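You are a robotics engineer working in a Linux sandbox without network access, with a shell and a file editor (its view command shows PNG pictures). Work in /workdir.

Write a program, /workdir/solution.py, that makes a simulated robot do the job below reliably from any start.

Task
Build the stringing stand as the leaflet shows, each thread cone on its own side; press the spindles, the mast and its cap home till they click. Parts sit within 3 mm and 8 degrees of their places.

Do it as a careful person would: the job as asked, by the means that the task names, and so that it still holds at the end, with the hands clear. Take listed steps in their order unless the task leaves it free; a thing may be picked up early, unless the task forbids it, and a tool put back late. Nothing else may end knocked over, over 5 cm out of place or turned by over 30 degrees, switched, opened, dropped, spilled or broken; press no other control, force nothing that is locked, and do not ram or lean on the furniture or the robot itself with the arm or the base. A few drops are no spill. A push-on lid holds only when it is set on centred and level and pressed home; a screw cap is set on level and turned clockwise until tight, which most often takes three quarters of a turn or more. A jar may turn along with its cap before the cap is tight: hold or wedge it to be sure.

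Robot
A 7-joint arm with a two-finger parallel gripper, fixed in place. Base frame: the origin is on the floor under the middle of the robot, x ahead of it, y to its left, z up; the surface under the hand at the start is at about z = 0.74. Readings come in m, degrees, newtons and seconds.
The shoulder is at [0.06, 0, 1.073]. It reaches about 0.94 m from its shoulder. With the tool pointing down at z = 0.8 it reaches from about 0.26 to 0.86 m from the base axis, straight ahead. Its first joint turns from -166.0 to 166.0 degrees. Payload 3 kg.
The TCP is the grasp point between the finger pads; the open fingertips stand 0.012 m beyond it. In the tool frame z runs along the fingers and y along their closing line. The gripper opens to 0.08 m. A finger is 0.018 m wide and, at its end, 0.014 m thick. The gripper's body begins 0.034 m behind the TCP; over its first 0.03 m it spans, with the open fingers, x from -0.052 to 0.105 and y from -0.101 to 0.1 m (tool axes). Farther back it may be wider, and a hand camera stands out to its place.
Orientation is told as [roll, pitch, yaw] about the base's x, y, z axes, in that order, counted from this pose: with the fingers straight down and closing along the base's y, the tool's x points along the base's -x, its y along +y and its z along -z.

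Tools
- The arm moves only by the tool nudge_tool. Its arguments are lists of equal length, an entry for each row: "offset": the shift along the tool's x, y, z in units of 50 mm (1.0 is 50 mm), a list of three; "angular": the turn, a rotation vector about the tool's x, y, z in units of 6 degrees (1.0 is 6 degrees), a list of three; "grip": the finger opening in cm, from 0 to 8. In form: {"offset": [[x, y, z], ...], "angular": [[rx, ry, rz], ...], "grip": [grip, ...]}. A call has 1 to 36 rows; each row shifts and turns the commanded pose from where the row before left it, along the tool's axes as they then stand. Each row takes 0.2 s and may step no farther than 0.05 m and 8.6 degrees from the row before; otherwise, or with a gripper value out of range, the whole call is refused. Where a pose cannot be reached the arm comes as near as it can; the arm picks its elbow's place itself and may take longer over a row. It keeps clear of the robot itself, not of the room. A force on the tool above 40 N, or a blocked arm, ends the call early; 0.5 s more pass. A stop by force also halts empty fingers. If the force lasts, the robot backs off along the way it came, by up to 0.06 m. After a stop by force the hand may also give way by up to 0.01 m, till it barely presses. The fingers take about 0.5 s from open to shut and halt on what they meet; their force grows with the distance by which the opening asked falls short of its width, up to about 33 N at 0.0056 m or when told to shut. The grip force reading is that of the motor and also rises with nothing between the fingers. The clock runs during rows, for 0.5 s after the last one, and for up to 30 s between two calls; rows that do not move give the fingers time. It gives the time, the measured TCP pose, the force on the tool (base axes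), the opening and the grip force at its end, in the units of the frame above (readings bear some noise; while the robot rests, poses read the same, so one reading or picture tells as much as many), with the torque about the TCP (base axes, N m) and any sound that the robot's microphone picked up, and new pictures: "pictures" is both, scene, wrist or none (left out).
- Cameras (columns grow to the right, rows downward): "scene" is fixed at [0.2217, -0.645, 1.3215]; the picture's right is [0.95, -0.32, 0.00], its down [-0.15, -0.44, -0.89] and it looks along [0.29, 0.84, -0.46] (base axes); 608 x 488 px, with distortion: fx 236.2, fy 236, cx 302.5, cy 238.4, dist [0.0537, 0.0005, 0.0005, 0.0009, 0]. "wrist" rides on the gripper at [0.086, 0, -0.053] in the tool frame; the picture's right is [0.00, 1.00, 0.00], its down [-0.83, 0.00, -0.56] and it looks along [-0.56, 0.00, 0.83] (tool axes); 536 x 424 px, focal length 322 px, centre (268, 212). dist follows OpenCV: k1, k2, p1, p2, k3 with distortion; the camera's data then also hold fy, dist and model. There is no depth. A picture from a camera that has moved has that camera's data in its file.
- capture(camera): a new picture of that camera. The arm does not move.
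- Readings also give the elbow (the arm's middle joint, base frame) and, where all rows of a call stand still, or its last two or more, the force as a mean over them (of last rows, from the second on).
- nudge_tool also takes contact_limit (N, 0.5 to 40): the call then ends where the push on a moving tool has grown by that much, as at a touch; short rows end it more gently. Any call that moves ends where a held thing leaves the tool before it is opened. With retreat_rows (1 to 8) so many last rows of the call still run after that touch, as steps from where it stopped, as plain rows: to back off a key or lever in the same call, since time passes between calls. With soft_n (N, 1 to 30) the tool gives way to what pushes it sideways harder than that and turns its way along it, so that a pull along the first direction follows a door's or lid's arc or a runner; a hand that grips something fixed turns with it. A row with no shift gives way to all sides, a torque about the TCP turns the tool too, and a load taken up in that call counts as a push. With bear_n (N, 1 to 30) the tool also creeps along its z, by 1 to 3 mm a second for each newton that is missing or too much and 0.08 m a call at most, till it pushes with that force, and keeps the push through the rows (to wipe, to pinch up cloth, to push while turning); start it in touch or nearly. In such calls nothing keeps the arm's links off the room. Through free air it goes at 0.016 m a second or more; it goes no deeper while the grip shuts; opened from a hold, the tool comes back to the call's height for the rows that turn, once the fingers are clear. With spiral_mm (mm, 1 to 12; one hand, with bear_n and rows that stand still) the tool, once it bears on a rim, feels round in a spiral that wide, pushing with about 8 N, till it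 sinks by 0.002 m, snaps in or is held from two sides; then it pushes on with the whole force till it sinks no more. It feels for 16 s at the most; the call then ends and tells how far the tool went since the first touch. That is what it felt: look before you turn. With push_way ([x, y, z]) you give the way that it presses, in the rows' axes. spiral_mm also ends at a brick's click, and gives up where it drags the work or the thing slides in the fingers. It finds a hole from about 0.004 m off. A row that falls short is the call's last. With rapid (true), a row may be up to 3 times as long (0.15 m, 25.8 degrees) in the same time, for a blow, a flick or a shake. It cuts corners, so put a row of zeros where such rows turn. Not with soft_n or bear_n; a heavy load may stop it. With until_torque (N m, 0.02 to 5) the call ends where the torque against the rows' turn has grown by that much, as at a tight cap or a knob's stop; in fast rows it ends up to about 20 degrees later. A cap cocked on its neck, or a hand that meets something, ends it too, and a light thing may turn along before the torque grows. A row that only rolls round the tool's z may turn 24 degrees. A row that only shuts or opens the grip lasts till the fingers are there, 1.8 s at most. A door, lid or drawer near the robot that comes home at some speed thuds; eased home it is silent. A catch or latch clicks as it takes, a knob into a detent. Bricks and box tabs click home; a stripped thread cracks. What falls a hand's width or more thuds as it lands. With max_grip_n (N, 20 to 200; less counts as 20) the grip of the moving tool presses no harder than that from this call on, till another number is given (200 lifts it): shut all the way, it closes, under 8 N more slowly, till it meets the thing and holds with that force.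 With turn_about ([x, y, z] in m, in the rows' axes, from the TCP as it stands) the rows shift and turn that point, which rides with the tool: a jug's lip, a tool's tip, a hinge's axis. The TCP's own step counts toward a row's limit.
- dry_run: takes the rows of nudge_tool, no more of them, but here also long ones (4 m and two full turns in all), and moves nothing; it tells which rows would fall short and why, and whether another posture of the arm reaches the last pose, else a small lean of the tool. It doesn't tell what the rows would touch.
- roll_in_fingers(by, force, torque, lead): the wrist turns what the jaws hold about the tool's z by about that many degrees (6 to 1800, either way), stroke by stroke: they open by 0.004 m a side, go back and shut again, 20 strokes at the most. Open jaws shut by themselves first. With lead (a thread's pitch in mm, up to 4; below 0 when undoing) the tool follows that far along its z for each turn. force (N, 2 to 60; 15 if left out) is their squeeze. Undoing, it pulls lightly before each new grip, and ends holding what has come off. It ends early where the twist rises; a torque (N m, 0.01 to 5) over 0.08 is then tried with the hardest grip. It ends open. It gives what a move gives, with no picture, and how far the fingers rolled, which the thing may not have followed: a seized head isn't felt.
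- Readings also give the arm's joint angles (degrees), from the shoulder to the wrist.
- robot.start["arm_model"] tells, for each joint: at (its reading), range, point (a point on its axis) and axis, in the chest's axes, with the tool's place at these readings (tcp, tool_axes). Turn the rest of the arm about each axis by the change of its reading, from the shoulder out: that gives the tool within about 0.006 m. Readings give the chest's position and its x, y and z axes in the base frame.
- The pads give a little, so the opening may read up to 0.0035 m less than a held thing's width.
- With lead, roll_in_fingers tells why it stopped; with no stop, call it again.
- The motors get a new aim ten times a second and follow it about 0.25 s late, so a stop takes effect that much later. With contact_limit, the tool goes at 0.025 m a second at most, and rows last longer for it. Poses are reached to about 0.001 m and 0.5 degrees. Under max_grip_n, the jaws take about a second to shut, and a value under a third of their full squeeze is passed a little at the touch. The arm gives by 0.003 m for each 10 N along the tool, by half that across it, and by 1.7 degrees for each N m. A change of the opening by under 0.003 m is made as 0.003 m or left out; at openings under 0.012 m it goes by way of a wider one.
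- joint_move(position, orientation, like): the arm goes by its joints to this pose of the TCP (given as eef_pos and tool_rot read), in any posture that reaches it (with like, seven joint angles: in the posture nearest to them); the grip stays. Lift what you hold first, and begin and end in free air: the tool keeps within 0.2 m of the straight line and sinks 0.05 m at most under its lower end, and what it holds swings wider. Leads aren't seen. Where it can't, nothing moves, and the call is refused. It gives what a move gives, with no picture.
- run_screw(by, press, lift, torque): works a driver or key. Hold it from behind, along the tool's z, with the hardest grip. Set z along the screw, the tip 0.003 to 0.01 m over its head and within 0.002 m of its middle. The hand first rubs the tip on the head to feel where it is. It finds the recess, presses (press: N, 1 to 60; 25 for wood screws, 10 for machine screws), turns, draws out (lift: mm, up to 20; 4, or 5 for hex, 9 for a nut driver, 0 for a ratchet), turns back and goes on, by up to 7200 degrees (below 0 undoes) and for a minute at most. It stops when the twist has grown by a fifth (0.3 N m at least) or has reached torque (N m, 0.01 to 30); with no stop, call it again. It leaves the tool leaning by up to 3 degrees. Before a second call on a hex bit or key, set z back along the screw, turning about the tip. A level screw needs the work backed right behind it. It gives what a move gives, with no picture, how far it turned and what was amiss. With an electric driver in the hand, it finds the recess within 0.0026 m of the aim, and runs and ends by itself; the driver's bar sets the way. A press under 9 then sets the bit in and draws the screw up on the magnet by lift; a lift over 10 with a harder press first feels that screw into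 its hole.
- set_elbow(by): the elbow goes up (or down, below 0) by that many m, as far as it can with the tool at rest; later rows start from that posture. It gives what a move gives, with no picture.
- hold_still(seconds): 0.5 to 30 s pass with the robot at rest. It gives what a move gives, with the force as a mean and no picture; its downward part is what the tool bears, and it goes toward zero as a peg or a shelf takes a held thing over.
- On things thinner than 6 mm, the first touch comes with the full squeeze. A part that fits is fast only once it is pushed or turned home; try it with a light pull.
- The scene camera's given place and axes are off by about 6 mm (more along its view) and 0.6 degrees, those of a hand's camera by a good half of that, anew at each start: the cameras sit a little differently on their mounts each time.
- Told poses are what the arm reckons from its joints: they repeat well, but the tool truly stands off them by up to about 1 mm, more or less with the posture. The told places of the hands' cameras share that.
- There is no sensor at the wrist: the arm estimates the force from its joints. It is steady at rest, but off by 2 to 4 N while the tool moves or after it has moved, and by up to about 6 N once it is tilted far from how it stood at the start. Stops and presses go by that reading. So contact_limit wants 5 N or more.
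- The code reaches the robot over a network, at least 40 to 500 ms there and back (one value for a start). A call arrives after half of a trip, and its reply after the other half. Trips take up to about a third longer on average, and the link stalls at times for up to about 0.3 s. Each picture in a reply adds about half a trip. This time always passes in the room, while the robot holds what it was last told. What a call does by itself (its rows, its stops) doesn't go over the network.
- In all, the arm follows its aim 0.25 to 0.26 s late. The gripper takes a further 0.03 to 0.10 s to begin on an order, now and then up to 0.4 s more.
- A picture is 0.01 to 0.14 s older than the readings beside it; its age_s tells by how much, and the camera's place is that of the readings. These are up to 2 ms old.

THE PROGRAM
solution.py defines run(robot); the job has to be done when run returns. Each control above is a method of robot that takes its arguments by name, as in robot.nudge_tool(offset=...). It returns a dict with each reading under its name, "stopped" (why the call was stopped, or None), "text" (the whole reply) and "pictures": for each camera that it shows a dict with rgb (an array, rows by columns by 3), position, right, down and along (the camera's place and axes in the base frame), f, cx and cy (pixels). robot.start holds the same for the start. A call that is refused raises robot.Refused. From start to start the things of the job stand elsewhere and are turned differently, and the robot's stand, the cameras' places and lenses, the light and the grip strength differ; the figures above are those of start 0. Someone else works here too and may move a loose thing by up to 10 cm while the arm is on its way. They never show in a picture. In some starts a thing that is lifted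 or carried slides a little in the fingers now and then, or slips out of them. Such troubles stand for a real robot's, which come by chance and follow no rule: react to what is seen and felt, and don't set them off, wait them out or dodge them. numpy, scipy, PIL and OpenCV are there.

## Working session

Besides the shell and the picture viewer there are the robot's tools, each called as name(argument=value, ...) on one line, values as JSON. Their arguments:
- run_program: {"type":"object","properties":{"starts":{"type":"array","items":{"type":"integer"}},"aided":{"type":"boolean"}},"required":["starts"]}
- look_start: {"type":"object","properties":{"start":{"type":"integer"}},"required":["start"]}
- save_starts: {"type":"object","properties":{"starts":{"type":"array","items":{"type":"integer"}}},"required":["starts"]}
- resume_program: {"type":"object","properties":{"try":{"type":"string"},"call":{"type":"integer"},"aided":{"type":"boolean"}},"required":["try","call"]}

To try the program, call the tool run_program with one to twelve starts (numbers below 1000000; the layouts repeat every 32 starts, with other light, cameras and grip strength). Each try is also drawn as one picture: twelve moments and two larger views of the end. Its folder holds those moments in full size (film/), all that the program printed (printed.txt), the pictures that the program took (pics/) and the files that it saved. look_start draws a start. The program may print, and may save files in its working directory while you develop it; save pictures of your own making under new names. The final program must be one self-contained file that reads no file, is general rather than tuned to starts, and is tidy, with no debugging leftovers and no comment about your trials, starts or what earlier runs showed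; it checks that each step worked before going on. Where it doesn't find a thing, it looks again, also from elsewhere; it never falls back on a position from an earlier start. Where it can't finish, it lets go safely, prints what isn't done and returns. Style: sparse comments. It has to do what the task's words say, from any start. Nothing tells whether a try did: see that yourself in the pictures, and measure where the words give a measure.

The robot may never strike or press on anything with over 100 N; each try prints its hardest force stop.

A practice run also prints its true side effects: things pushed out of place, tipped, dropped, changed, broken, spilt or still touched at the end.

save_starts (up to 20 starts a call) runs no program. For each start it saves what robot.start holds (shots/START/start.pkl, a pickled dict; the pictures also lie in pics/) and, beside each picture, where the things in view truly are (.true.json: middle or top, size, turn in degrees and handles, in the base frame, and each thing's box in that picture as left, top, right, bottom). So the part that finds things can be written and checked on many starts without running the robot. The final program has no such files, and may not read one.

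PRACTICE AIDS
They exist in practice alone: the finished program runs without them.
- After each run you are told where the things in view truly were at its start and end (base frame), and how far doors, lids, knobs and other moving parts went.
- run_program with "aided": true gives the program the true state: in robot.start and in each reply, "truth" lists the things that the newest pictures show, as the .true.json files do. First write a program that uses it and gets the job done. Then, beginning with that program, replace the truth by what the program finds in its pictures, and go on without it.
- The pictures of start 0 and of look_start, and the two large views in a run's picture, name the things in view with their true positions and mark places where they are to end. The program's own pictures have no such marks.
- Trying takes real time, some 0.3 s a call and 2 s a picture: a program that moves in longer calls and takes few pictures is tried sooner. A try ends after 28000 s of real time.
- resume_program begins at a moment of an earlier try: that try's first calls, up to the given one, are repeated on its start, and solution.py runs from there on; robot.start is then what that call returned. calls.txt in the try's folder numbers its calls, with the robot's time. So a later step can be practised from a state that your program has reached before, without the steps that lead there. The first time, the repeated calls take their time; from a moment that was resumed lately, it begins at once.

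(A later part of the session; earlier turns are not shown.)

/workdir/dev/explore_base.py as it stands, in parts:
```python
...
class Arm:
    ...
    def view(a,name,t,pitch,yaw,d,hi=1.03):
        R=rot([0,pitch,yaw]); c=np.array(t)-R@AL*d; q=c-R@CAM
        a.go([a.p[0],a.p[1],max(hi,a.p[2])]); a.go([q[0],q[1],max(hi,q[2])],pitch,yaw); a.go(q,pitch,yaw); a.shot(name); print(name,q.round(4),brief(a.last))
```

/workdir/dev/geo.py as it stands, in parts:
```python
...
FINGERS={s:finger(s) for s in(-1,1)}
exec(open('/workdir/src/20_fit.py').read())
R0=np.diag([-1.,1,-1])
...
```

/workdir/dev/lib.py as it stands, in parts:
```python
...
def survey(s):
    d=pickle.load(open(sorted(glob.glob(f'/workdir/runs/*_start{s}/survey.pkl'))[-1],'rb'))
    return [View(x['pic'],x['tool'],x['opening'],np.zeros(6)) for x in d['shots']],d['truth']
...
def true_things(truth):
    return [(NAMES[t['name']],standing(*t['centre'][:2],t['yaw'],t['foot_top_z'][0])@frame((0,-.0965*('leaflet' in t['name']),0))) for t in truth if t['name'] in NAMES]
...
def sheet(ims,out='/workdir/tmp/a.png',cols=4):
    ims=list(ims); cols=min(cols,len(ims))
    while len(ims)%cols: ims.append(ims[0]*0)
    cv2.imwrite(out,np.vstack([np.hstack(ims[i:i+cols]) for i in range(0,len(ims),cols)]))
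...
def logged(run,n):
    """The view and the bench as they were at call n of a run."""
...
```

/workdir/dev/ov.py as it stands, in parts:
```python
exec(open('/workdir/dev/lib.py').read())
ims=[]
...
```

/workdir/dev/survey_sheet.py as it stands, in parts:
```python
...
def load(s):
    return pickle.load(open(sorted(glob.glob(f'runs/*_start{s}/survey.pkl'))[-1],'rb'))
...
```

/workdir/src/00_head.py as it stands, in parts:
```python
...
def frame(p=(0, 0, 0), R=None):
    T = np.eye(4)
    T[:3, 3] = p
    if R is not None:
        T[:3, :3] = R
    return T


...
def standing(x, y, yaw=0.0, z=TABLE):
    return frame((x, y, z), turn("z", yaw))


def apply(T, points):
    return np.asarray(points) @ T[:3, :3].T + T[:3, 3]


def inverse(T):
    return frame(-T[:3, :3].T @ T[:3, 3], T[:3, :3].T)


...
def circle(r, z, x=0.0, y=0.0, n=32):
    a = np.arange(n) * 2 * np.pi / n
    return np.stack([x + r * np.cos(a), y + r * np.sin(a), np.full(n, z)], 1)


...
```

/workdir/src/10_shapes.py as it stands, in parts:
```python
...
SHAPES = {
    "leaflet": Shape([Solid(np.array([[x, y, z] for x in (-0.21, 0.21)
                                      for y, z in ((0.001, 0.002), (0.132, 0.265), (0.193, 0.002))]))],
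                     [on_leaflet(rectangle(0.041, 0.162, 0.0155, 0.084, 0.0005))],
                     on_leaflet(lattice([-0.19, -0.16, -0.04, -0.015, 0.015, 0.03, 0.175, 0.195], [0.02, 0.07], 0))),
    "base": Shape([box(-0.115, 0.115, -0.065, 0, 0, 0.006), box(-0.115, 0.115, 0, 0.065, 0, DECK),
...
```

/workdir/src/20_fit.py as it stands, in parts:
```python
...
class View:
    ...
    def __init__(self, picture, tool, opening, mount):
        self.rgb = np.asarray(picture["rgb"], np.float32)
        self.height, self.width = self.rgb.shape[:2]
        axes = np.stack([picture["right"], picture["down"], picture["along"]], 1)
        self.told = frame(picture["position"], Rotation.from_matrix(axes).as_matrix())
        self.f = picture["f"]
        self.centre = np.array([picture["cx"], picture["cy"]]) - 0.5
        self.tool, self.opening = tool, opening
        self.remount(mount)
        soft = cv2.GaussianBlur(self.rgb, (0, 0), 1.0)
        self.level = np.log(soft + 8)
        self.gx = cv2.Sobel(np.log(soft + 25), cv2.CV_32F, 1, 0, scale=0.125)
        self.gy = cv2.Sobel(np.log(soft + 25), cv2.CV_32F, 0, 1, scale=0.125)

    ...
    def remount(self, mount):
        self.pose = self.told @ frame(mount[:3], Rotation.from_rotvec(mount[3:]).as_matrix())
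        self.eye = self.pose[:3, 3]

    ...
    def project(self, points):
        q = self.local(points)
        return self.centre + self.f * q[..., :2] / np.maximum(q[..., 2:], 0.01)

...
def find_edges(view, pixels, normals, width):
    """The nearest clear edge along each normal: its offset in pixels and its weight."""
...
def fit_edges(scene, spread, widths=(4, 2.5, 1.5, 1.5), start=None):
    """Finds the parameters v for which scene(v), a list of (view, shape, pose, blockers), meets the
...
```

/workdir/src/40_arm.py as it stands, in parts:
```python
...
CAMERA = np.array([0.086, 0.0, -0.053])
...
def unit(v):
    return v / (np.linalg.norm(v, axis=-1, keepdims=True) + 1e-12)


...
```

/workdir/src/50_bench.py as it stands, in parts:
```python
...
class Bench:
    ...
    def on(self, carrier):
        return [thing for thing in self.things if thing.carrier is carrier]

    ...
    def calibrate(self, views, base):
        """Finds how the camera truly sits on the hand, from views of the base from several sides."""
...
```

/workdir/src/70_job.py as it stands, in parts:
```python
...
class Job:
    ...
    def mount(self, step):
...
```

View /workdir/tmp/a.png

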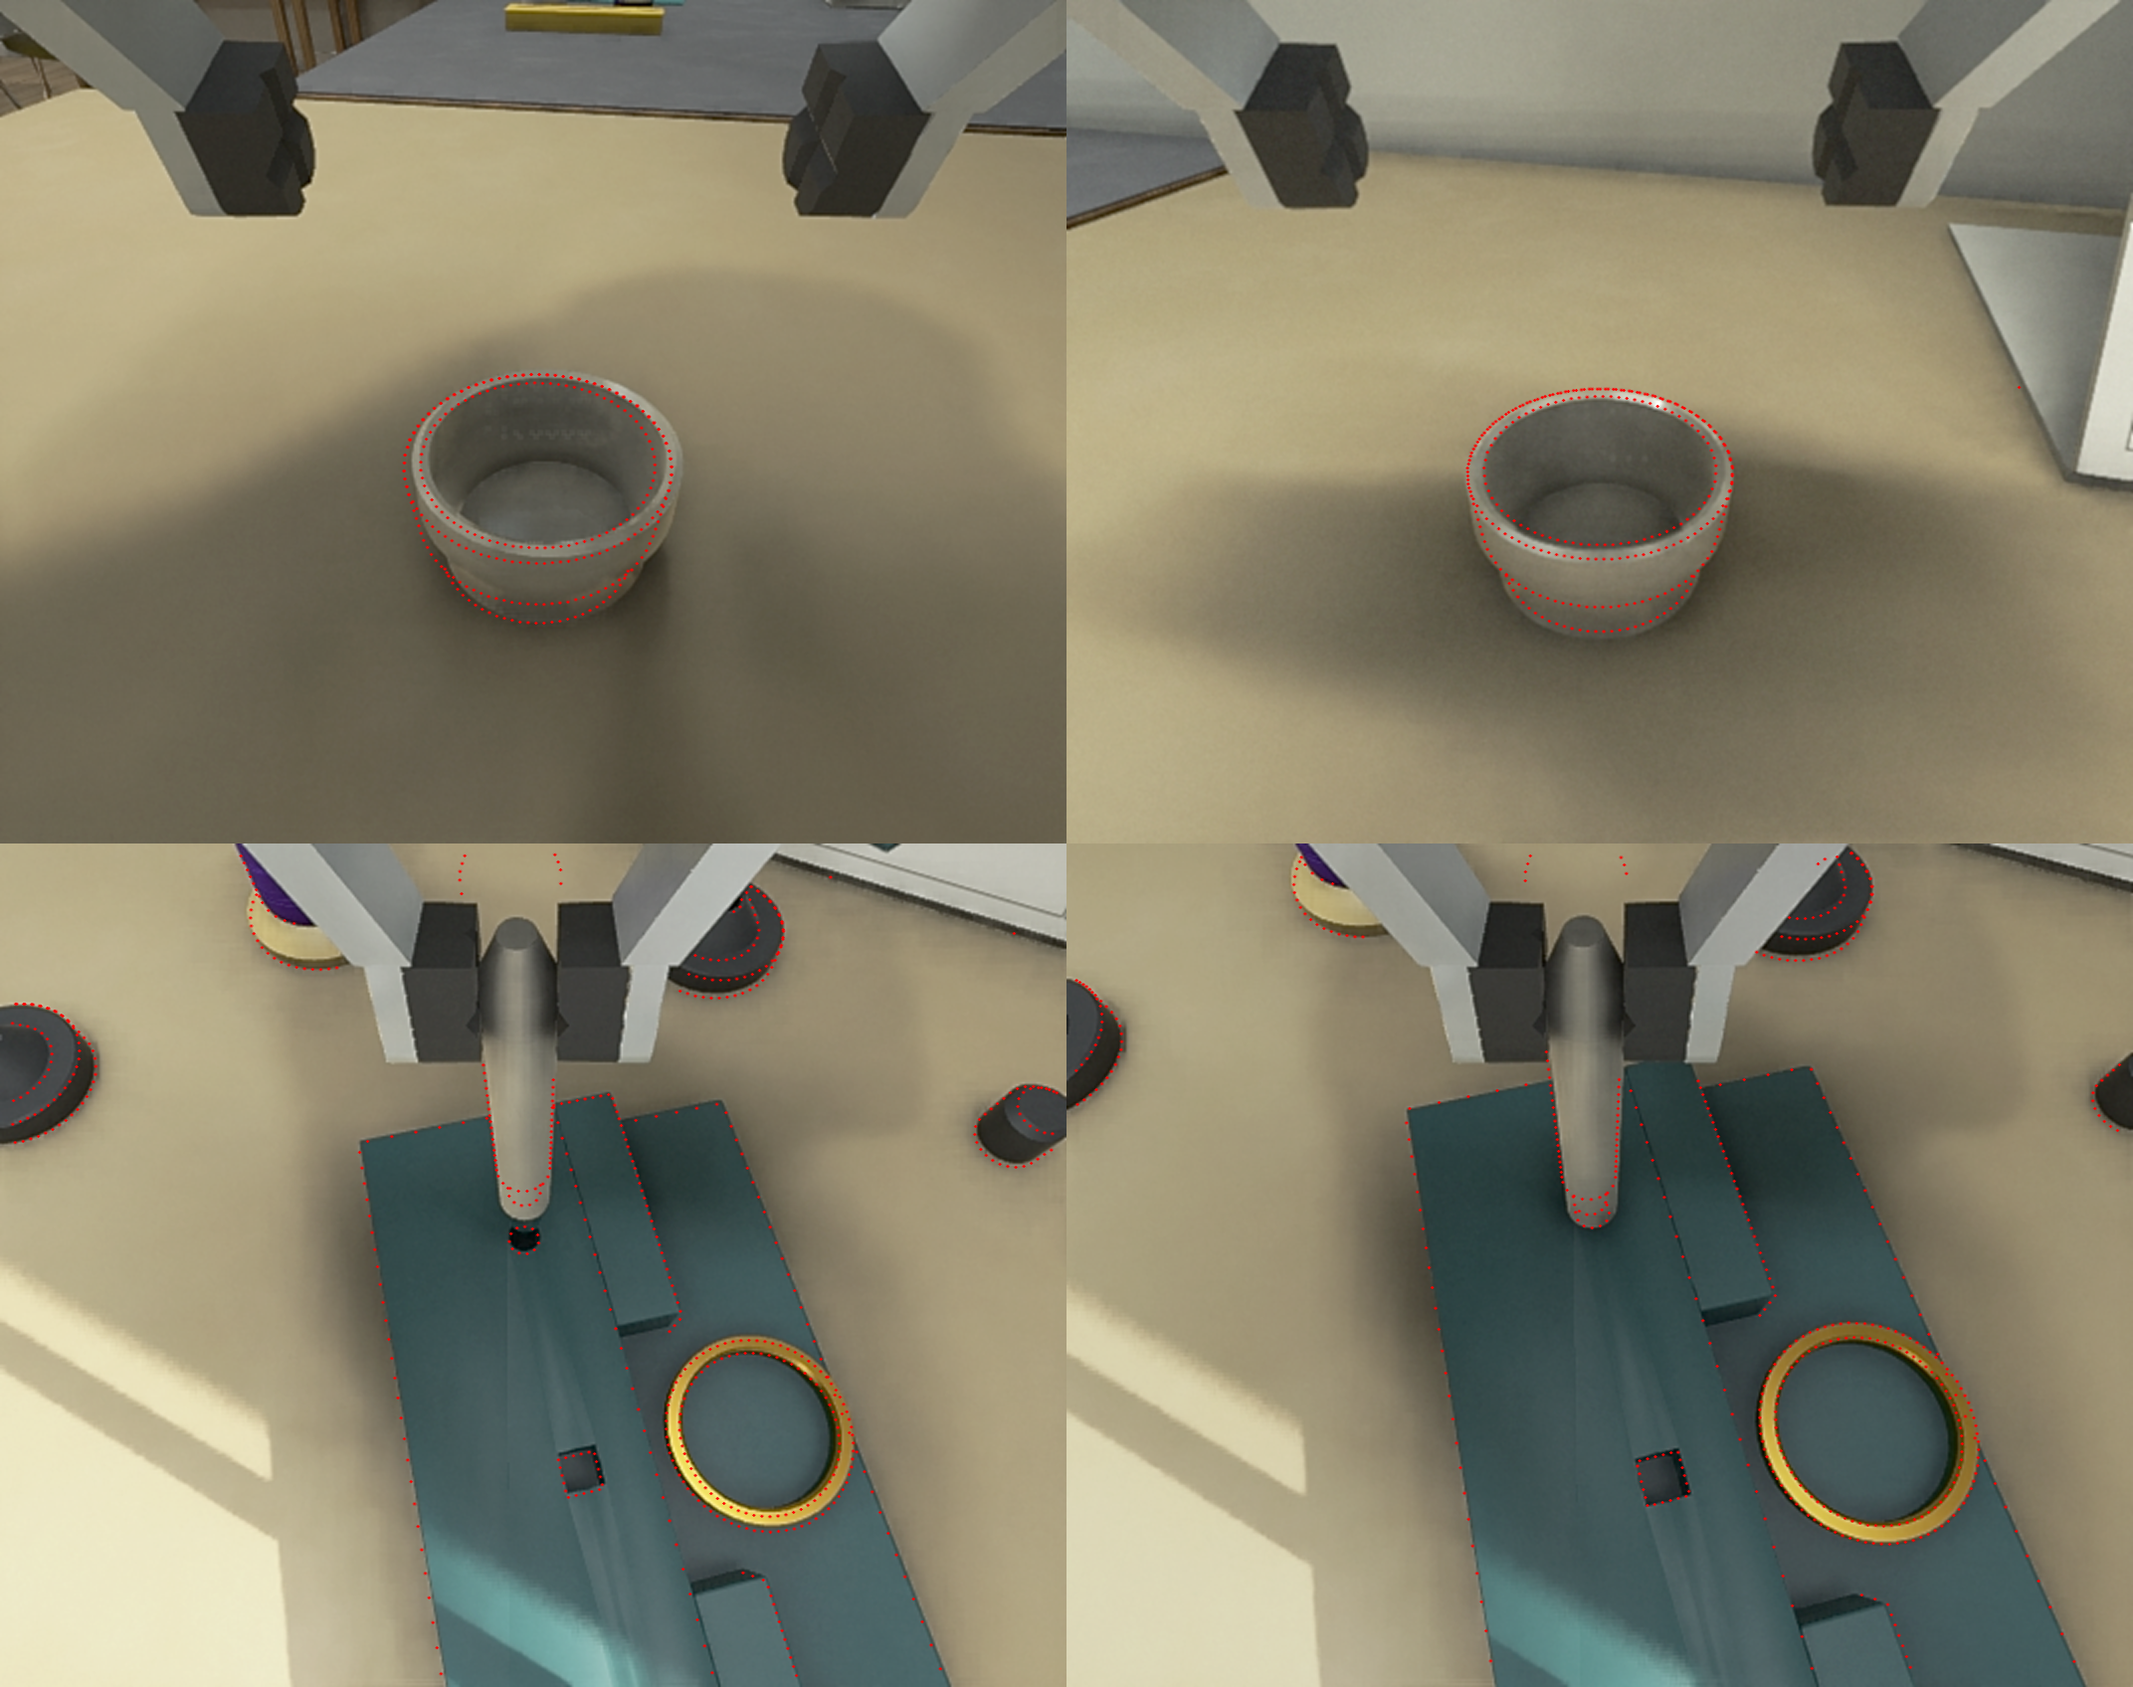

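```bash
cd /workdir; cat > dev/fing0.py <<'E'
exec(open('/workdir/dev/lib.py').read())
ims=[]
for run,n,box_ in (('016_start0',2,(376,304,536,424)),('016_start0',50,(268,304,428,424))):
    v,b=logged(run,n); x0,y0,x1,y1=box_; k=6
    im=cv2.resize((255*(v.rgb[y0:y1,x0:x1,::-1]/255)**.6).astype(np.uint8),None,fx=k,fy=k,interpolation=cv2.INTER_CUBIC)
    for x in range(-(-x0//10)*10,x1,10):
        X=int((x-x0+.5)*k); cv2.line(im,(X,0),(X,8),(0,0,255)); cv2.putText(im,str(x),(X-12,20),0,.35,(0,0,255))
    for y in range(-(-y0//10)*10,y1,10):
        Y=int((y-y0+.5)*k); cv2.line(im,(0,Y),(8,Y),(0,0,255)); cv2.putText(im,str(y),(10,Y+4),0,.35,(0,0,255))
    ims.append(im); print(v.opening,v.f,v.centre,v.rgb.shape)
sheet(ims)
E
python3 dev/fing0.py
```

```text
0.08 322.5 [267.5 211.5] (424, 536, 3)
0.0252 322.5 [267.5 211.5] (424, 536, 3)
```

View /workdir/tmp/a.png

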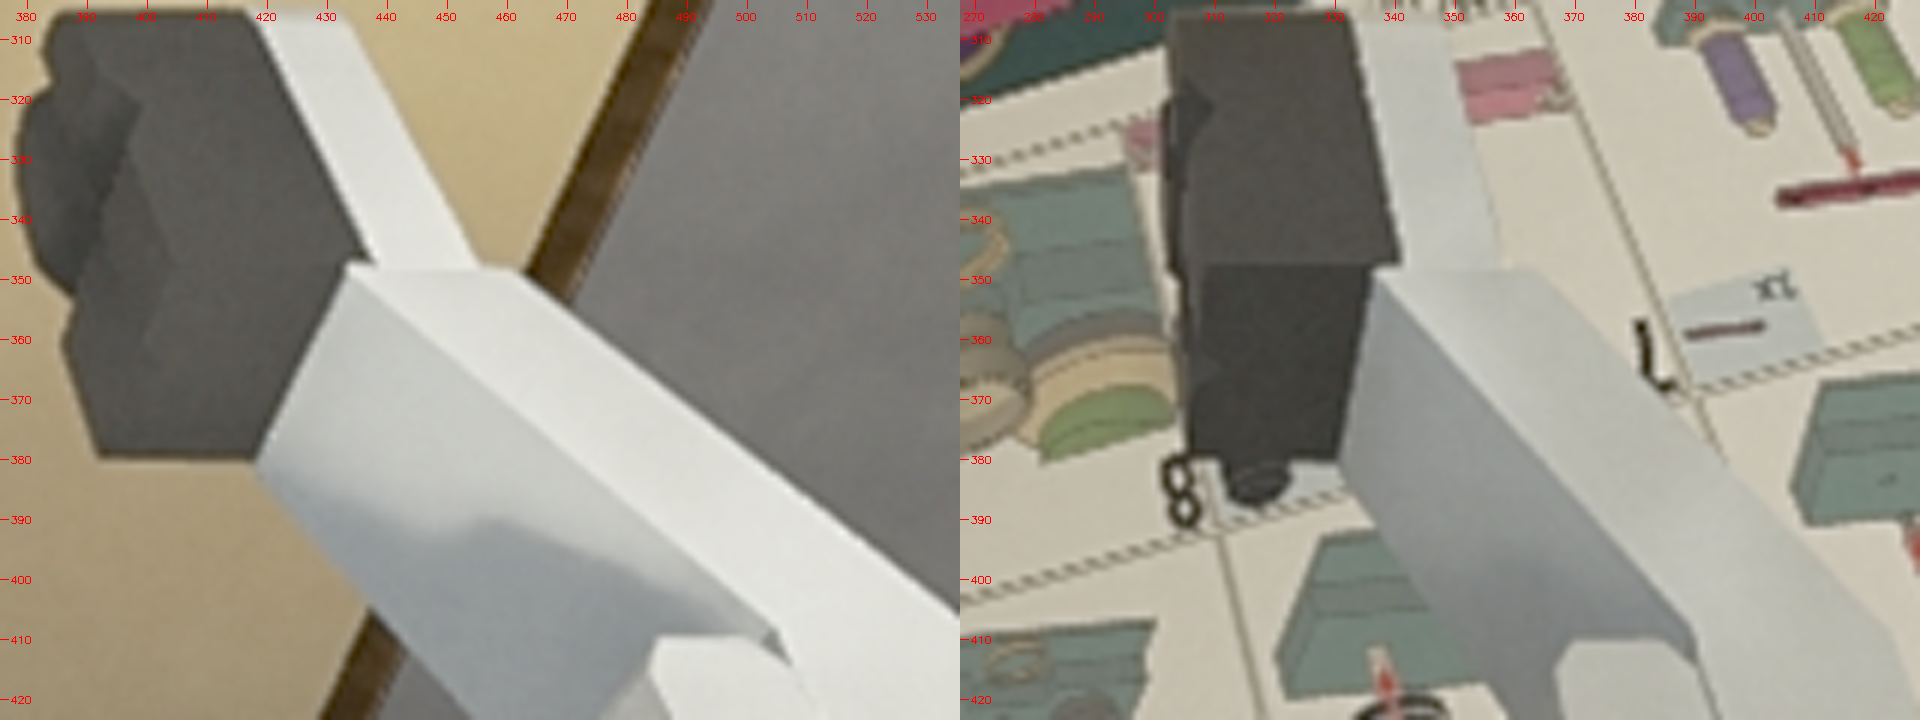

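```bash
cd /workdir; cat > dev/fing1.py <<'E'
exec(open('/workdir/dev/lib.py').read())
v1,b=logged('016_start0',2); v2,b=logged('016_start0',50); print(b.mount)
pts=dict(A=((416.3,304.8),(332.5,304.8)),B=((437.5,347),(340.8,347.5)),C=((433,347.5),(336.3,348)),D=((418,380),(330.3,380.3)),E=((392,379.7),(305.3,379.8)),F=((386,304.7),(302,305)),
 G=((432.5,305.5),(348.5,305.5)),H=((455,348),(357.5,348.3)),I=((462,348.5),(364,348.5)),J=((403.5,347),(308,347.5)),K=((505,408.5),(389.5,409.5)))
from scipy.optimize import least_squares
for m in (np.zeros(6),b.mount):
    v1.remount(m); v2.remount(m)
    for k,(p,q) in pts.items():
        f=lambda x:np.r_[v1.project(apply(v1.tool,x+[0,v1.opening/2,0]))-p,v2.project(apply(v2.tool,x+[0,v2.opening/2,0]))-q]
        r=least_squares(f,[0,0.01,0]); print(k,(r.x*1e3).round(1),end=' ')
    print()
print(inverse(v1.tool)@v1.told)
E
python3 dev/fing1.py
```

```text
[ 0.00183308 -0.00082734 -0.00986368  0.00367579 -0.00305364  0.00083202]
A [ 5.2  7.7 15.1] B [ 6.5  7.2 -0.4] C [ 6.3  6.  -0.4] D [-10.1   6.2  -0.5] E [-11.5  -1.1   0.4] F [ 5.  -1.8 15.2] G [ 5.4 12.5 14.6] H [ 7.1 11.4 -1.1] I [ 7.5 13.  -1.5] J [ 5.1 -1.4  0.5] K [  8.4  14.7 -16.9] 
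A [11.4  9.2  7.8] B [12.7  8.8 -7.7] C [12.5  7.6 -7.7] D [-3.9  7.7 -7.7] E [-5.2  0.4 -6.8] F [11.3 -0.3  7.9] G [11.6 14.1  7.4] H [13.3 13.  -8.3] I [13.7 14.6 -8.7] J [11.4  0.1 -6.8] K [ 14.5  16.4 -24.2] 
[[-1.92865568e-03 -8.27349844e-01 -5.61683644e-01  8.63382338e-02]
 [ 9.99998073e-01 -1.80205553e-03 -7.79302726e-04  9.44419566e-04]
 [-3.67429129e-04 -5.61684064e-01  8.27351725e-01 -5.26272501e-02]
 [ 0.00000000e+00  0.00000000e+00  0.00000000e+00  1.00000000e+00]]
```

```bash
cd /workdir; cat > dev/fing2.py <<'E'
exec(open('/workdir/dev/lib.py').read())
for n in (2,8,10,12,14,19,32,37):
    v,b=logged('016_start0',n); T=inverse(v.tool)@v.told; print((T[:3,3]*1e3).round(2),T[:3,2].round(4))
P=dict(A=[11.4,9.2,7.8],B=[12.7,8.8,-7.7],C=[12.5,7.6,-7.7],D=[-3.9,7.7,-7.7],E=[-5.2,0.4,-6.8],F=[11.3,-.3,7.9])
P={k:np.array(p)/1e3 for k,p in P.items()}
def lines(view):
    pts=[];
    for side in (-1,1):
        for a,b in ('FA','AB','CD','DE'):
            s=np.linspace(.12,.88,10)[:,None]; q=(P[a]+s*(P[b]-P[a])+[0,view.opening/2,0])*[1,side,1]
            pts.append(np.stack([q,q+(P[b]-P[a])*[1,side,1]*.01],1))
    return np.vstack(pts)
from scipy.optimize import least_squares
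out=[]
for s in range(32,64):
    V,tr=survey(s); B=dict(true_things(tr))['base']; b=Bench(None); b.calibrate([V[2],*V[4:]],B)
    v=V[2]; L=lines(v); t=np.zeros(3)
    for w in (14,10,6,3,2,1.5):
        u=v.project(apply(v.tool,L+t)); d=unit(u[:,1]-u[:,0]); n=np.stack([d[:,1],-d[:,0]],1)
        o,wt=find_edges(v,u[:,0],n,w); tg=u[:,0]+o[:,None]*n
        r=least_squares(lambda t:np.sqrt(wt)*((v.project(apply(v.tool,L[:,0]+t*1e-3))-tg)*n).sum(1),t*1e3,loss='cauchy',f_scale=.3*w); t=r.x*1e-3
    T=inverse(v.tool)@v.told
    print(s,'mount',(b.mount[:3]*1e3).round(1),np.degrees(b.mount[3:]).round(2),'told',(T[:3,3]*1e3).round(1),'finger shift',(t*1e3).round(1),'rms %.2f'%np.sqrt(np.mean(r.fun**2)))
    out.append(np.r_[b.mount[:3]*1e3,np.degrees(b.mount[3:]),t*1e3])
out=np.array(out); print(np.median(out,0).round(2),out.mean(0).round(2),out.std(0).round(2))
E
python3 dev/fing2.py
```

```text
[ 86.34   0.94 -52.63] [-5.617e-01 -8.000e-04  8.274e-01]
[ 86.02   0.9  -51.96] [-0.5629 -0.001   0.8265]
[ 86.2    0.42 -51.75] [-0.562   0.0009  0.8271]
[ 85.03   0.33 -52.27] [-5.626e-01 -6.000e-04  8.267e-01]
[ 85.72  -0.56 -52.21] [-0.5632 -0.0014  0.8263]
[ 85.04   0.68 -52.53] [-5.634e-01  3.000e-04  8.262e-01]
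[ 85.59   0.92 -52.31] [-5.630e-01  4.000e-04  8.265e-01]
[ 85.73   0.78 -52.48] [-5.620e-01  4.000e-04  8.271e-01]
32 mount [ 0.5 -4.6 -3. ] [-0.   -0.32 -0.38] told [ 87.5  -0.6 -52.6] finger shift [-2.3 -0.7  2.5] rms 0.73
33 mount [ 2.2 -2.1  2. ] [ 0.16 -0.31 -0.06] told [ 86.4  -0.1 -53.2] finger shift [-2.1 -0.   2.1] rms 0.74
34 mount [ -0.2  -0.9 -10.2] [-0.39 -0.   -0.09] told [ 87.4  -0.7 -52.1] finger shift [-0.8 -0.8  1.5] rms 0.75
35 mount [ 1.8 -0.7  0.8] [ 0.13 -0.07  0.31] told [ 85.3  -0.2 -53.3] finger shift [-3.7 -0.4  0.8] rms 0.64
36 mount [ 0.9  0.3 -1.8] [ 0.08 -0.31  0.18] told [ 88.1  -0.3 -52.9] finger shift [-0.6 -0.1  1.8] rms 0.72
37 mount [-0.2  0.4 -2.3] [ 0.1   0.15 -0.06] told [ 85.9   0.8 -53.2] finger shift [-0.2 -1.  -0.7] rms 0.43
38 mount [-3.   5.1 -4. ] [-0.53  0.03  0.3 ] told [ 87.1  -0.5 -53.3] finger shift [-2.5 -0.6  1.1] rms 0.37
39 mount [-3.9  0.1  1.1] [0.06 0.11 0.13] told [ 86.9   0.7 -52.9] finger shift [-1.1  0.9  1.7] rms 0.32
40 mount [-3.2  1.1 -3.2] [-0.08  0.44 -0.05] told [ 85.5  -0.4 -53.4] finger shift [-3.  -2.1  1.3] rms 0.66
41 mount [-3.8  0.4 -2.2] [ 0.56  0.15 -0.08] told [ 86.2   0.7 -53.3] finger shift [-2.5 -0.1  1. ] rms 0.72
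42 mount [-1.5  2.1  4.6] [-0.23 -0.02  0.23] told [ 86.9   0.7 -53. ] finger shift [-1.   0.2  1. ] rms 0.54
43 mount [ 1.1  3.6 -2.6] [ 0.1  -0.27 -0.11] told [ 87.3   0.5 -52.8] finger shift [-1.   0.9  1.5] rms 0.57
44 mount [ 3.7  3.2 -2.5] [ 0.2  -0.17 -0.03] told [ 85.8   1.3 -53.4] finger shift [-0.1 -1.2 -1.5] rms 0.40
45 mount [ 3.2 -1.8 -1.9] [ 0.3  -0.06 -0.19] told [ 85.6   0.1 -53.9] finger shift [-4.1  0.7  0.8] rms 0.47
46 mount [ 0.7 -4.  -7.3] [ 0.04 -0.04 -0.2 ] told [ 86.6  -1.1 -53.2] finger shift [-1.6 -1.6  1.6] rms 0.69
47 mount [-3.  -4.2  3.6] [ 0.01  0.03 -0.04] told [ 86.1   0.3 -53.4] finger shift [-3.3  0.5  1.1] rms 0.65
48 mount [1.5 0.9 2.1] [ 0.17  0.22 -0.35] told [ 86.8  -1.  -53. ] finger shift [-2.4 -0.7  1.5] rms 0.48
49 mount [-4.1  1.9 -3.8] [0.05 0.47 0.33] told [ 86.8   0.9 -53.1] finger shift [-3.6  0.5  0.8] rms 0.68
50 mount [-1.1 -0.7 -2. ] [-0.1   0.13  0.34] told [ 86.4  -1.3 -52.9] finger shift [-2.4 -2.   2. ] rms 0.69
51 mount [ 1.9 -3.1 -4.1] [-0.   -0.06  0.08] told [ 87.3  -1.1 -53.1] finger shift [-0.8 -0.9  0.9] rms 0.41
52 mount [-1.8  0.  -0.4] [-0.05 -0.12  0.19] told [ 87.2  -0.8 -53.1] finger shift [-0.8 -0.3  1.2] rms 0.62
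53 mount [1.1 0.4 1.7] [ 0.06 -0.01 -0.2 ] told [ 87.8   0.1 -52.8] finger shift [-0.8  0.7  1.6] rms 0.62
54 mount [ 0.1 -1.  -1.1] [0.26 0.12 0.1 ] told [ 85.9  -0.8 -53.4] finger shift [ 1.5  0.2 -1.1] rms 0.46
55 mount [ 0.7  2.9 -8.5] [-0.24 -0.18  0.01] told [ 86.4  -0.6 -53.4] finger shift [-1.6  0.4  0.3] rms 0.55
56 mount [-0.   3.3  3.4] [-0.16  0.39 -0.23] told [ 85.7   0.5 -53.5] finger shift [-3.8  0.   0.3] rms 0.61
57 mount [ 0.4 -0.4 -2.2] [ 0.29 -0.08 -0.35] told [ 85.8  -0.7 -53.8] finger shift [-2.5 -0.5  0.8] rms 0.67
58 mount [-0.4 -0.1 -6.3] [ 0.3 -0.  -0.1] told [ 85.6   0.3 -53.2] finger shift [-4.8  0.6  0.5] rms 0.47
59 mount [-2.5  1.6 -7.8] [ 0.08 -0.15 -0.15] told [ 87.7  -0.4 -53.2] finger shift [-1.8  0.8  1.4] rms 0.61
60 mount [-3.2 -0.5 -8.1] [ 0.05  0.23 -0.06] told [ 86.    0.1 -53.2] finger shift [-3.  -0.4  0.9] rms 0.79
61 mount [ 1.5 -1.6 -1.3] [-0.4 -0.1  0.1] told [ 87.   -0.8 -53. ] finger shift [-1.1 -0.7  1.9] rms 0.70
62 mount [-0.9  0.7 -3.9] [-0.38 -0.15  0.23] told [ 85.2   0.4 -53.4] finger shift [-3.7  0.2  0.8] rms 0.54
63 mount [-0.2  2.8  2.4] [ 0.31 -0.24  0.23] told [ 86.9   0.2 -53.2] finger shift [-2.   0.3  1.1] rms 0.48
[-0.12  0.24 -2.2   0.06 -0.03 -0.05 -2.01 -0.15  1.1 ] [-0.37  0.16 -2.14  0.02 -0.01  0.   -1.98 -0.23  1.02] [2.09 2.28 3.69 0.23 0.2  0.2  1.36 0.79 0.85]
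```

```bash
cd /workdir; cat > dev/fing3.py <<'E'
exec(open('/workdir/dev/lib.py').read())
cv2.setNumThreads(1)
rows=[]
for s in range(32,64):
    V,tr=survey(s); B=dict(true_things(tr))['base']; views=[V[2],*V[4:]]; r=[]
    told=[v.told.copy() for v in views]
    d=np.array([t[:3,3]-apply(v.tool,CAMERA) for v,t in zip(views,told)])
    for k in (0,1,-1):
        for v,t,dd in zip(views,told,d): v.told=frame(t[:3,3]-k*dd,t[:3,:3])
        def scene(v):
            for view in views: view.remount(v[3:])
            return [(view, SHAPES["base"], B @ standing(*v[:3], 0), []) for view in views]
        v,sup=fit_edges(scene,[0.01, 0.01, 2] + [0.004] * 3 + [0.008] * 3, (12, 9, 6, 4, 2.5, 1.5, 1.5))
        r.append((sup,np.hypot(*v[:2])*1e3,v[5]*1e3))
    rows.append(r)
    if s<38: print(s,(d*1e3).round(1).tolist())
rows=np.array(rows); print('support',rows[:,:,0].mean(0),'err rms',np.sqrt((rows[:,:,1]**2).mean(0)),'mz',rows[:,:,2].mean(0),rows[:,:,2].std(0))
E
python3 dev/fing3.py
```

```text
32 [[-0.9, -1.4, 0.0], [-1.2, -1.2, 0.3], [-0.7, -1.2, 0.4], [-0.5, -1.3, 0.5]]
33 [[-0.2, -0.3, 0.3], [0.4, -0.7, -0.1], [0.6, -0.3, 0.2], [0.8, -0.2, 0.3]]
34 [[-1.6, -0.6, -0.5], [-1.5, -0.3, -0.5], [-1.2, -0.5, -0.5], [-1.1, -0.8, -0.4]]
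35 [[0.7, 0.3, 0.1], [-0.1, 0.1, -0.4], [0.6, 0.4, 0.5], [1.4, 0.1, 0.4]]
36 [[-2.1, -0.3, 0.4], [-1.0, -0.3, -0.9], [-1.5, 0.4, 0.1], [-1.2, -0.3, 0.2]]
37 [[0.4, 0.7, 0.1], [0.4, 1.4, -0.4], [-0.1, 1.2, -0.1], [0.9, -0.1, 0.5]]
support [0.66692038 0.66476135 0.65723146] err rms [1.32388152 0.88315522 2.22551637] mz [-2.13979641 -2.56197643 -1.73780907] [3.687635   3.65609282 3.74141859]
```

```bash
cd /workdir; python3 - <<'E'
p='src/20_fit.py'; s=open(p).read()
s=s.replace('self.told = frame(picture["position"], Rotation','self.told = frame(apply(tool, CAMERA), Rotation')
open(p,'w').write(s)
E
cat > dev/fing4.py <<'E'
exec(open('/workdir/dev/lib.py').read())
cv2.setNumThreads(1)
from scipy.optimize import least_squares
P=dict(A=[11.4,9.2,7.8],B=[12.7,8.8,-7.7],C=[12.5,7.6,-7.7],D=[-3.9,7.7,-7.7],E=[-5.2,0.4,-6.8],F=[11.3,-.3,7.9])
X0=(np.array(list(P.values()))+[-4,0,3])/1e3
SEG=[(5,0),(0,1),(2,3),(3,4)]
def lines(X,opening):
    pts=[]
    for side in (-1,1):
        for a,b in SEG:
            s=np.linspace(.15,.85,8)[:,None]; q=(X[a]+s*(X[b]-X[a])+[0,opening/2,0])*[1,side,1]
            pts.append(np.stack([q,q+(X[b]-X[a])*[1,side,1]*.01],1))
    return np.vstack(pts)
# views with several openings from the runs, and one from each survey
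groups=[]
for run in ('016_start0','017_start1','017_start2','017_start3','017_start4'):
    vs=[]
    for f in sorted(glob.glob(f'/workdir/runs/{run}/v*.pkl')):
        v,b=logged(run,int(f.split('/v')[-1][:-4]))
        if not b.on(b.arm) and not any(abs(v.opening-u.opening)<.004 for u in vs): vs.append(v)
    groups.append(vs)
for s in range(37,64): groups.append(survey(s)[0][:2])
X=X0.copy(); M=np.zeros((len(groups),6))
def proj(v,m,pts):
    T=frame(CAMERA,(inverse(v.tool)@v.told)[:3,:3])@frame(m[:3],Rotation.from_rotvec(m[3:]).as_matrix()); q=(pts-T[:3,3])@T[:3,:3]
    return v.centre+v.f*q[...,:2]/q[...,2:]
for it,w in enumerate((16,12,8,4,2,1.5,1.5,1.5)):
    obs=[]
    for g,vs in enumerate(groups):
        o_=[]
        for v in vs:
            u=proj(v,M[g],lines(X,v.opening)); d=unit(u[:,1]-u[:,0]); n=np.stack([d[:,1],-d[:,0]],1)
            o,wt=find_edges(v,u[:,0],n,w); o_.append((v,u[:,0]+o[:,None]*n,n,np.sqrt(wt)))
        obs.append(o_)
    def res(g,X,m): return np.concatenate([wt*((proj(v,m,lines(X,v.opening)[:,0])-t)*n).sum(1) for v,t,n,wt in obs[g]])
    for g in range(len(groups)):
        sc=np.array([.002,.002,.004,.004,.004,.004])
        M[g]=least_squares(lambda m:np.r_[res(g,X,m*sc),m*.4],M[g]/sc,loss='cauchy',f_scale=.3*w).x*sc
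    if it>=3:
        r=least_squares(lambda x:np.r_[np.concatenate([res(g,x.reshape(-1,3)*1e-3,M[g]) for g in range(len(groups))]),(x-X.ravel()*1e3)*.5],X.ravel()*1e3,loss='cauchy',f_scale=.3*w)
        X=r.x.reshape(-1,3)*1e-3; print('rms',np.sqrt(np.mean(r.fun**2)).round(3),'mean mount',(M.mean(0)*1e3).round(2),(M.std(0)*1e3).round(2))
        R=(inverse(v.tool)@v.told)[:3,:3]; m=M.mean(0); T=frame(CAMERA,R); D=T@inverse(T@frame(m[:3],Rotation.from_rotvec(m[3:]).as_matrix()))
        X=X+(apply(D,X)-X)*[1,0,1]; M[:,[1,2,3]]-=m[[1,2,3]]
print((X*1e3).round(2)); np.savez('/workdir/tmp/fing.npz',X=X,M=M)
E
python3 dev/fing4.py
```

```text
rms 0.563 mean mount [-1.68  3.38 -0.56 32.52 13.87 -3.99] [ 5.98  2.36  3.21 26.82 46.19 22.39]
rms 0.44 mean mount [-1.56  0.4   0.06  3.19 12.73 -3.81] [ 5.19  2.67  3.25 31.04 39.42 19.59]
rms 0.41 mean mount [-1.59 -0.04  0.13 -0.78 12.88 -3.9 ] [ 5.16  2.66  3.22 30.75 38.92 19.05]
rms 0.411 mean mount [-1.56 -0.05  0.16 -0.93 12.6  -3.9 ] [ 5.22  2.57  3.2  29.88 39.36 18.76]
rms 0.41 mean mount [-1.52 -0.14  0.19 -1.96 12.24 -3.88] [ 5.27  2.53  3.2  29.78 39.7  19.09]
[[  7.9    9.26  10.91]
 [  7.78   9.43   1.97]
 [  7.14   8.07  -4.48]
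 [ -8.74   7.8   -4.67]
 [-10.71   1.09  -3.48]
 [ 11.26  -0.09   8.04]]
```

```bash
cd /workdir; python3 - <<'E'
s=open('dev/fing4.py').read()
s=s.replace("sc=np.array([.002,.002,.004,.004,.004,.004])","sc=np.array([.002,.002,.004,1e-6,1e-6,.004])").replace("m*.4],M[g]/sc","m*.1],M[g]/sc")
s=s.replace("(x-X.ravel()*1e3)*.5]","(x-X.ravel()*1e3)*.3]").replace("(16,12,8,4,2,1.5,1.5,1.5)","(24,16,12,8,4,3,2,1.5,1.5,1.5)").replace("if it>=3","if it>=5")
s+='''
ims=[]
for g in (0,1,2,3,7,9):
  for v in (groups[g][0],groups[g][-1])[:2 if g<3 else 1]:
    k=3; im=cv2.resize((255*(v.rgb[:,:,::-1]/255)**.6).astype(np.uint8),None,fx=k,fy=k,interpolation=cv2.INTER_CUBIC)
    for q in (proj(v,M[g],lines(X,v.opening)[:,0])+.5)*k-.5: cv2.circle(im,(int(q[0]*16),int(q[1]*16)),20,(0,0,255),-1,cv2.LINE_AA,4)
    ims.append(im[285*k:405*k,68*k:468*k])
sheet(ims[:8],cols=1); print((M*1e3).round(1)[:10])
'''
open('dev/fing4.py','w').write(s)
E
python3 dev/fing4.py; python3 -c "
import cv2; im=cv2.imread('/workdir/tmp/a.png'); h=im.shape[0]//2; import numpy as np; cv2.imwrite('/workdir/tmp/a.png',cv2.resize(np.hstack([im[:h],im[h:]]),None,fx=.75,fy=.75))"
```

```text
rms 1.007 mean mount [-0.38  0.1  -0.31  0.   -0.   -2.34] [ 1.91  2.3   3.84  0.    0.   15.12]
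rms 0.413 mean mount [-0.37  0.03 -0.    0.   -0.   -2.16] [ 1.89  2.3   3.84  0.    0.   15.01]
rms 0.377 mean mount [-0.36  0.02 -0.    0.   -0.   -2.14] [ 1.89  2.29  3.85  0.    0.   14.82]
rms 0.376 mean mount [-0.36  0.01 -0.    0.   -0.   -2.08] [ 1.89  2.3   3.86  0.    0.   14.89]
rms 0.378 mean mount [-0.36  0.01  0.    0.   -0.   -2.09] [ 1.89  2.31  3.85  0.    0.   15.04]
[[   7.24    9.33   11.6 ]
 [   7.42    9.35   -4.36]
 [   7.72    7.96   -3.99]
 [  -9.6     7.87   -4.12]
 [ -46.44 -207.24   23.7 ]
 [   5.86   -0.82   12.52]]
[[ 1.1 -1.4 -6.6  0.  -0.   1.1]
 [-1.9 -2.1 -0.2 -0.   0.   7.3]
 [ 2.5  0.1  7.3 -0.  -0.  -0.9]
 [-1.3 -3.3  2.1 -0.  -0.   2.9]
 [ 1.4 -1.9  1.8  0.   0.   7.4]
 [-0.5 -0.3 -0.7 -0.  -0.   0.7]
 [-2.9  5.  -2.4 -0.   0.   4.3]
 [-3.8  0.5  3.7 -0.  -0.   5.2]
 [-0.6  1.8 -1.   0.  -0.   4.5]
 [-2.5 -0.4  0.7  0.  -0.   3.6]]
```

View /workdir/tmp/a.png

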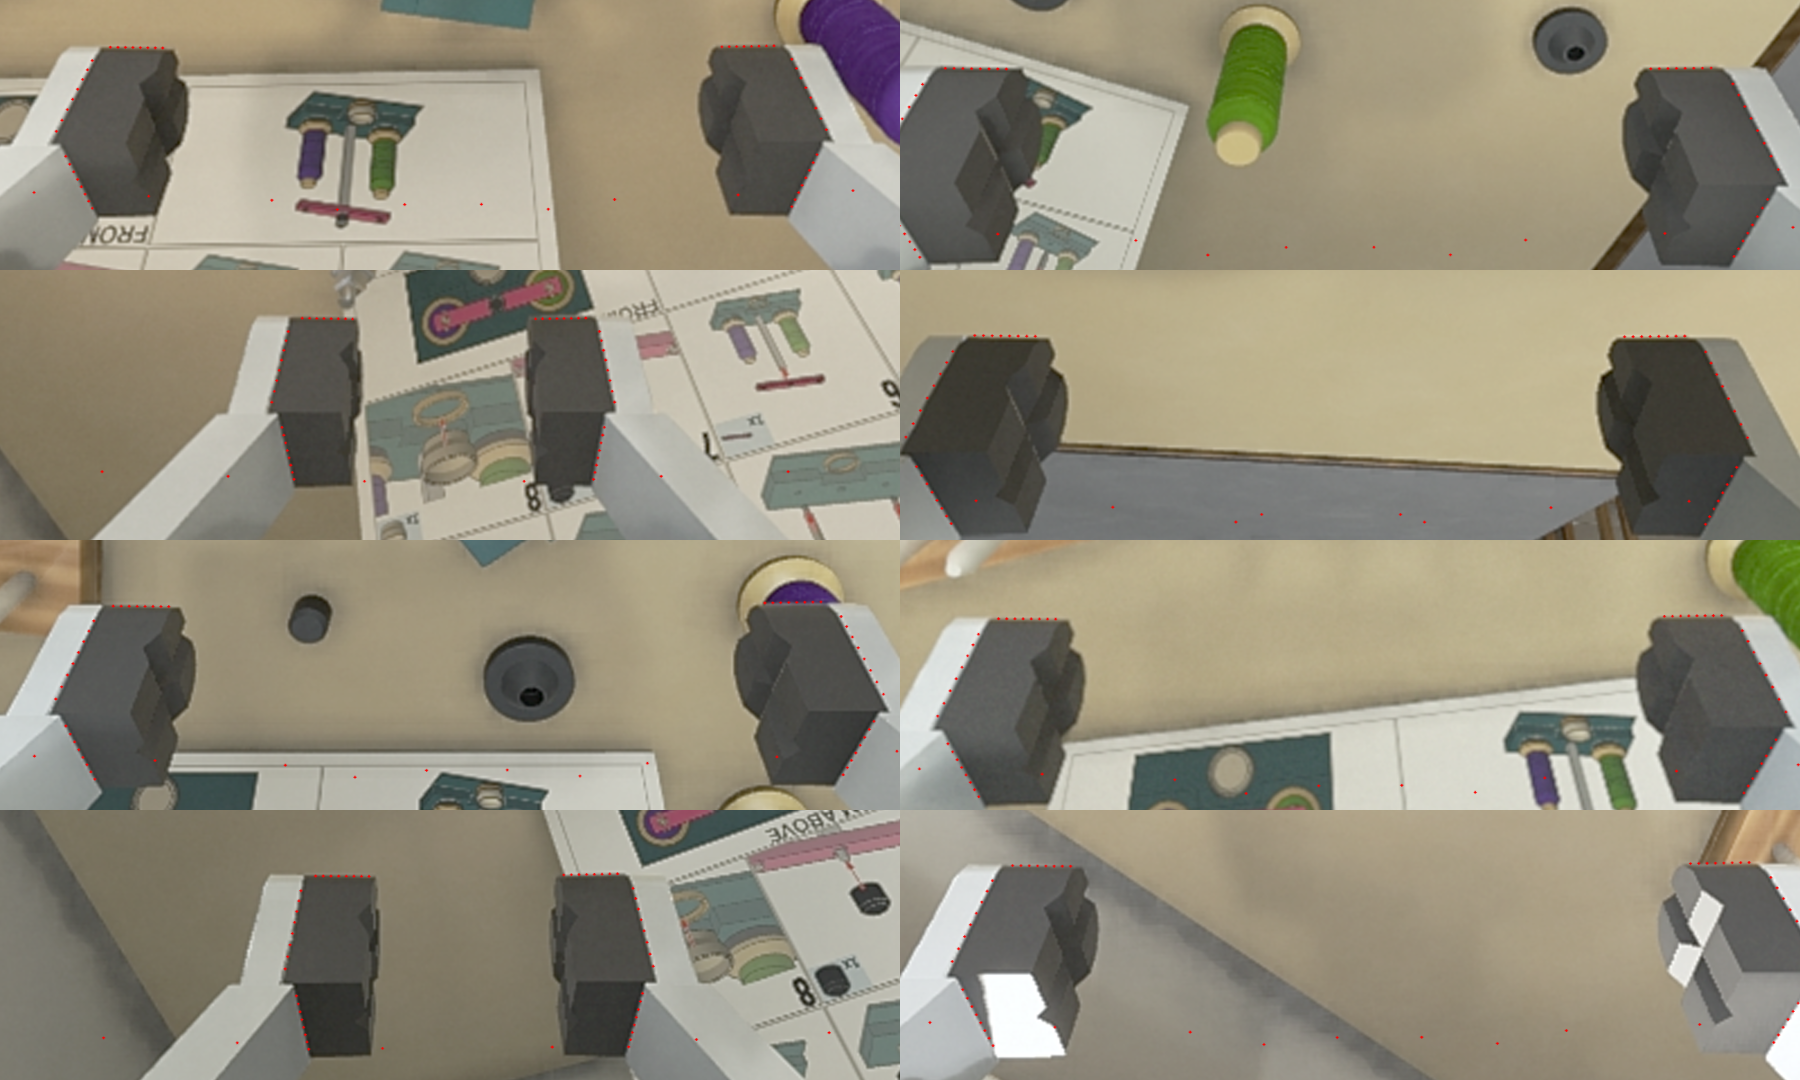

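```bash
cd /workdir; python3 - <<'E'
s=open('dev/fing4.py').read()
s=s.replace("def lines(X,opening):\n","def lines(X,opening):\n    X=X.copy(); X[4]=[X[3,0],.001,X[3,2]]; X[5]=[X[0,0],.0005,X[0,2]]\n")
s=s.replace("(np.array(list(P.values()))+[-4,0,3])/1e3","np.array([[7.3,9.3,11.6],[8.5,9.2,-4],[8.4,7.9,-4],[-8.3,7.8,-4],[0,0,0],[0,0,0]])/1e3")
s=s.replace("m*.1],M[g]/sc","m*.02],M[g]/sc").replace("1e-6,1e-6,.004]","1e-6,1e-6,.004 if it>3 else 1e-6]").replace("(x-X.ravel()*1e3)*.3]","(x-X.ravel()*1e3)*.5]")
open('dev/fing4.py','w').write(s)
E
python3 dev/fing4.py; python3 -c "
import numpy as np; print((np.load('/workdir/tmp/fing.npz')['M']*1e3).round(1)[10:,[0,1,2,5]].tolist())"
```

```text
rms 0.46 mean mount [-0.39 -0.21  0.13  0.   -0.   -0.23] [1.9  2.06 3.83 0.   0.   4.25]
rms 0.439 mean mount [-0.39  0.01  0.01  0.   -0.   -0.37] [1.91 2.07 3.83 0.   0.   4.24]
rms 0.425 mean mount [-0.39  0.    0.    0.   -0.   -0.3 ] [1.91 2.07 3.82 0.   0.   4.23]
rms 0.422 mean mount [-0.38  0.   -0.   -0.   -0.   -0.28] [1.92 2.07 3.83 0.   0.   4.23]
rms 0.422 mean mount [-0.38  0.   -0.    0.   -0.   -0.27] [1.92 2.08 3.83 0.   0.   4.22]
[[ 7.44  9.36 11.47]
 [ 7.71  9.33 -4.3 ]
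 [ 8.19  7.95 -4.07]
 [-9.06  7.92 -4.14]
 [-0.09  0.   -0.23]
 [-0.09  0.   -0.23]]
[[ 1.1 -1.6 -6.9  0.  -0.   1.3]
 [-2.  -2.2 -0.4 -0.   0.   6.2]
 [ 2.5 -0.1  7.1 -0.  -0.  -2.1]
 [-1.4 -3.4  1.9 -0.  -0.   2. ]
 [ 1.3 -2.   1.6  0.   0.   6.7]
 [-0.5 -0.4 -0.9  0.  -0.   0.6]
 [-2.9  4.9 -2.6 -0.   0.   3.8]
 [-3.8  0.3  3.5  0.   0.   5.1]
 [-0.6  1.7 -1.2 -0.  -0.   4.2]
 [-2.5 -0.6  0.5 -0.  -0.   3.2]]
[[-1.5, 2.7, 7.6, 0.5], [0.3, 3.7, -0.1, -3.2], [3.7, 2.3, -0.5, -0.8], [0.1, -1.2, 3.8, -5.5], [0.9, -3.5, -5.2, -3.8], [3.4, -3.0, -4.3, -2.5], [1.4, 0.1, 4.0, -3.8], [-2.9, -0.1, -2.2, 5.4], [-0.4, -0.4, -0.4, 0.0], [1.1, -2.7, -1.1, -12.0], [-2.6, 0.4, 2.2, 2.4], [0.6, 0.4, 4.0, -2.6], [1.4, -0.6, 1.5, 0.2], [-1.0, 3.4, -5.4, 1.4], [1.2, 2.6, 5.6, 1.8], [-0.4, -0.6, 0.5, -9.4], [-0.4, -2.3, -4.4, 2.4], [-4.0, 0.7, -6.2, -0.5], [-2.3, -0.9, -5.8, 1.7], [0.9, -0.4, 0.6, -3.4], [-1.5, 0.8, -1.8, -2.4], [-1.3, 2.1, 4.9, -5.3]]
```

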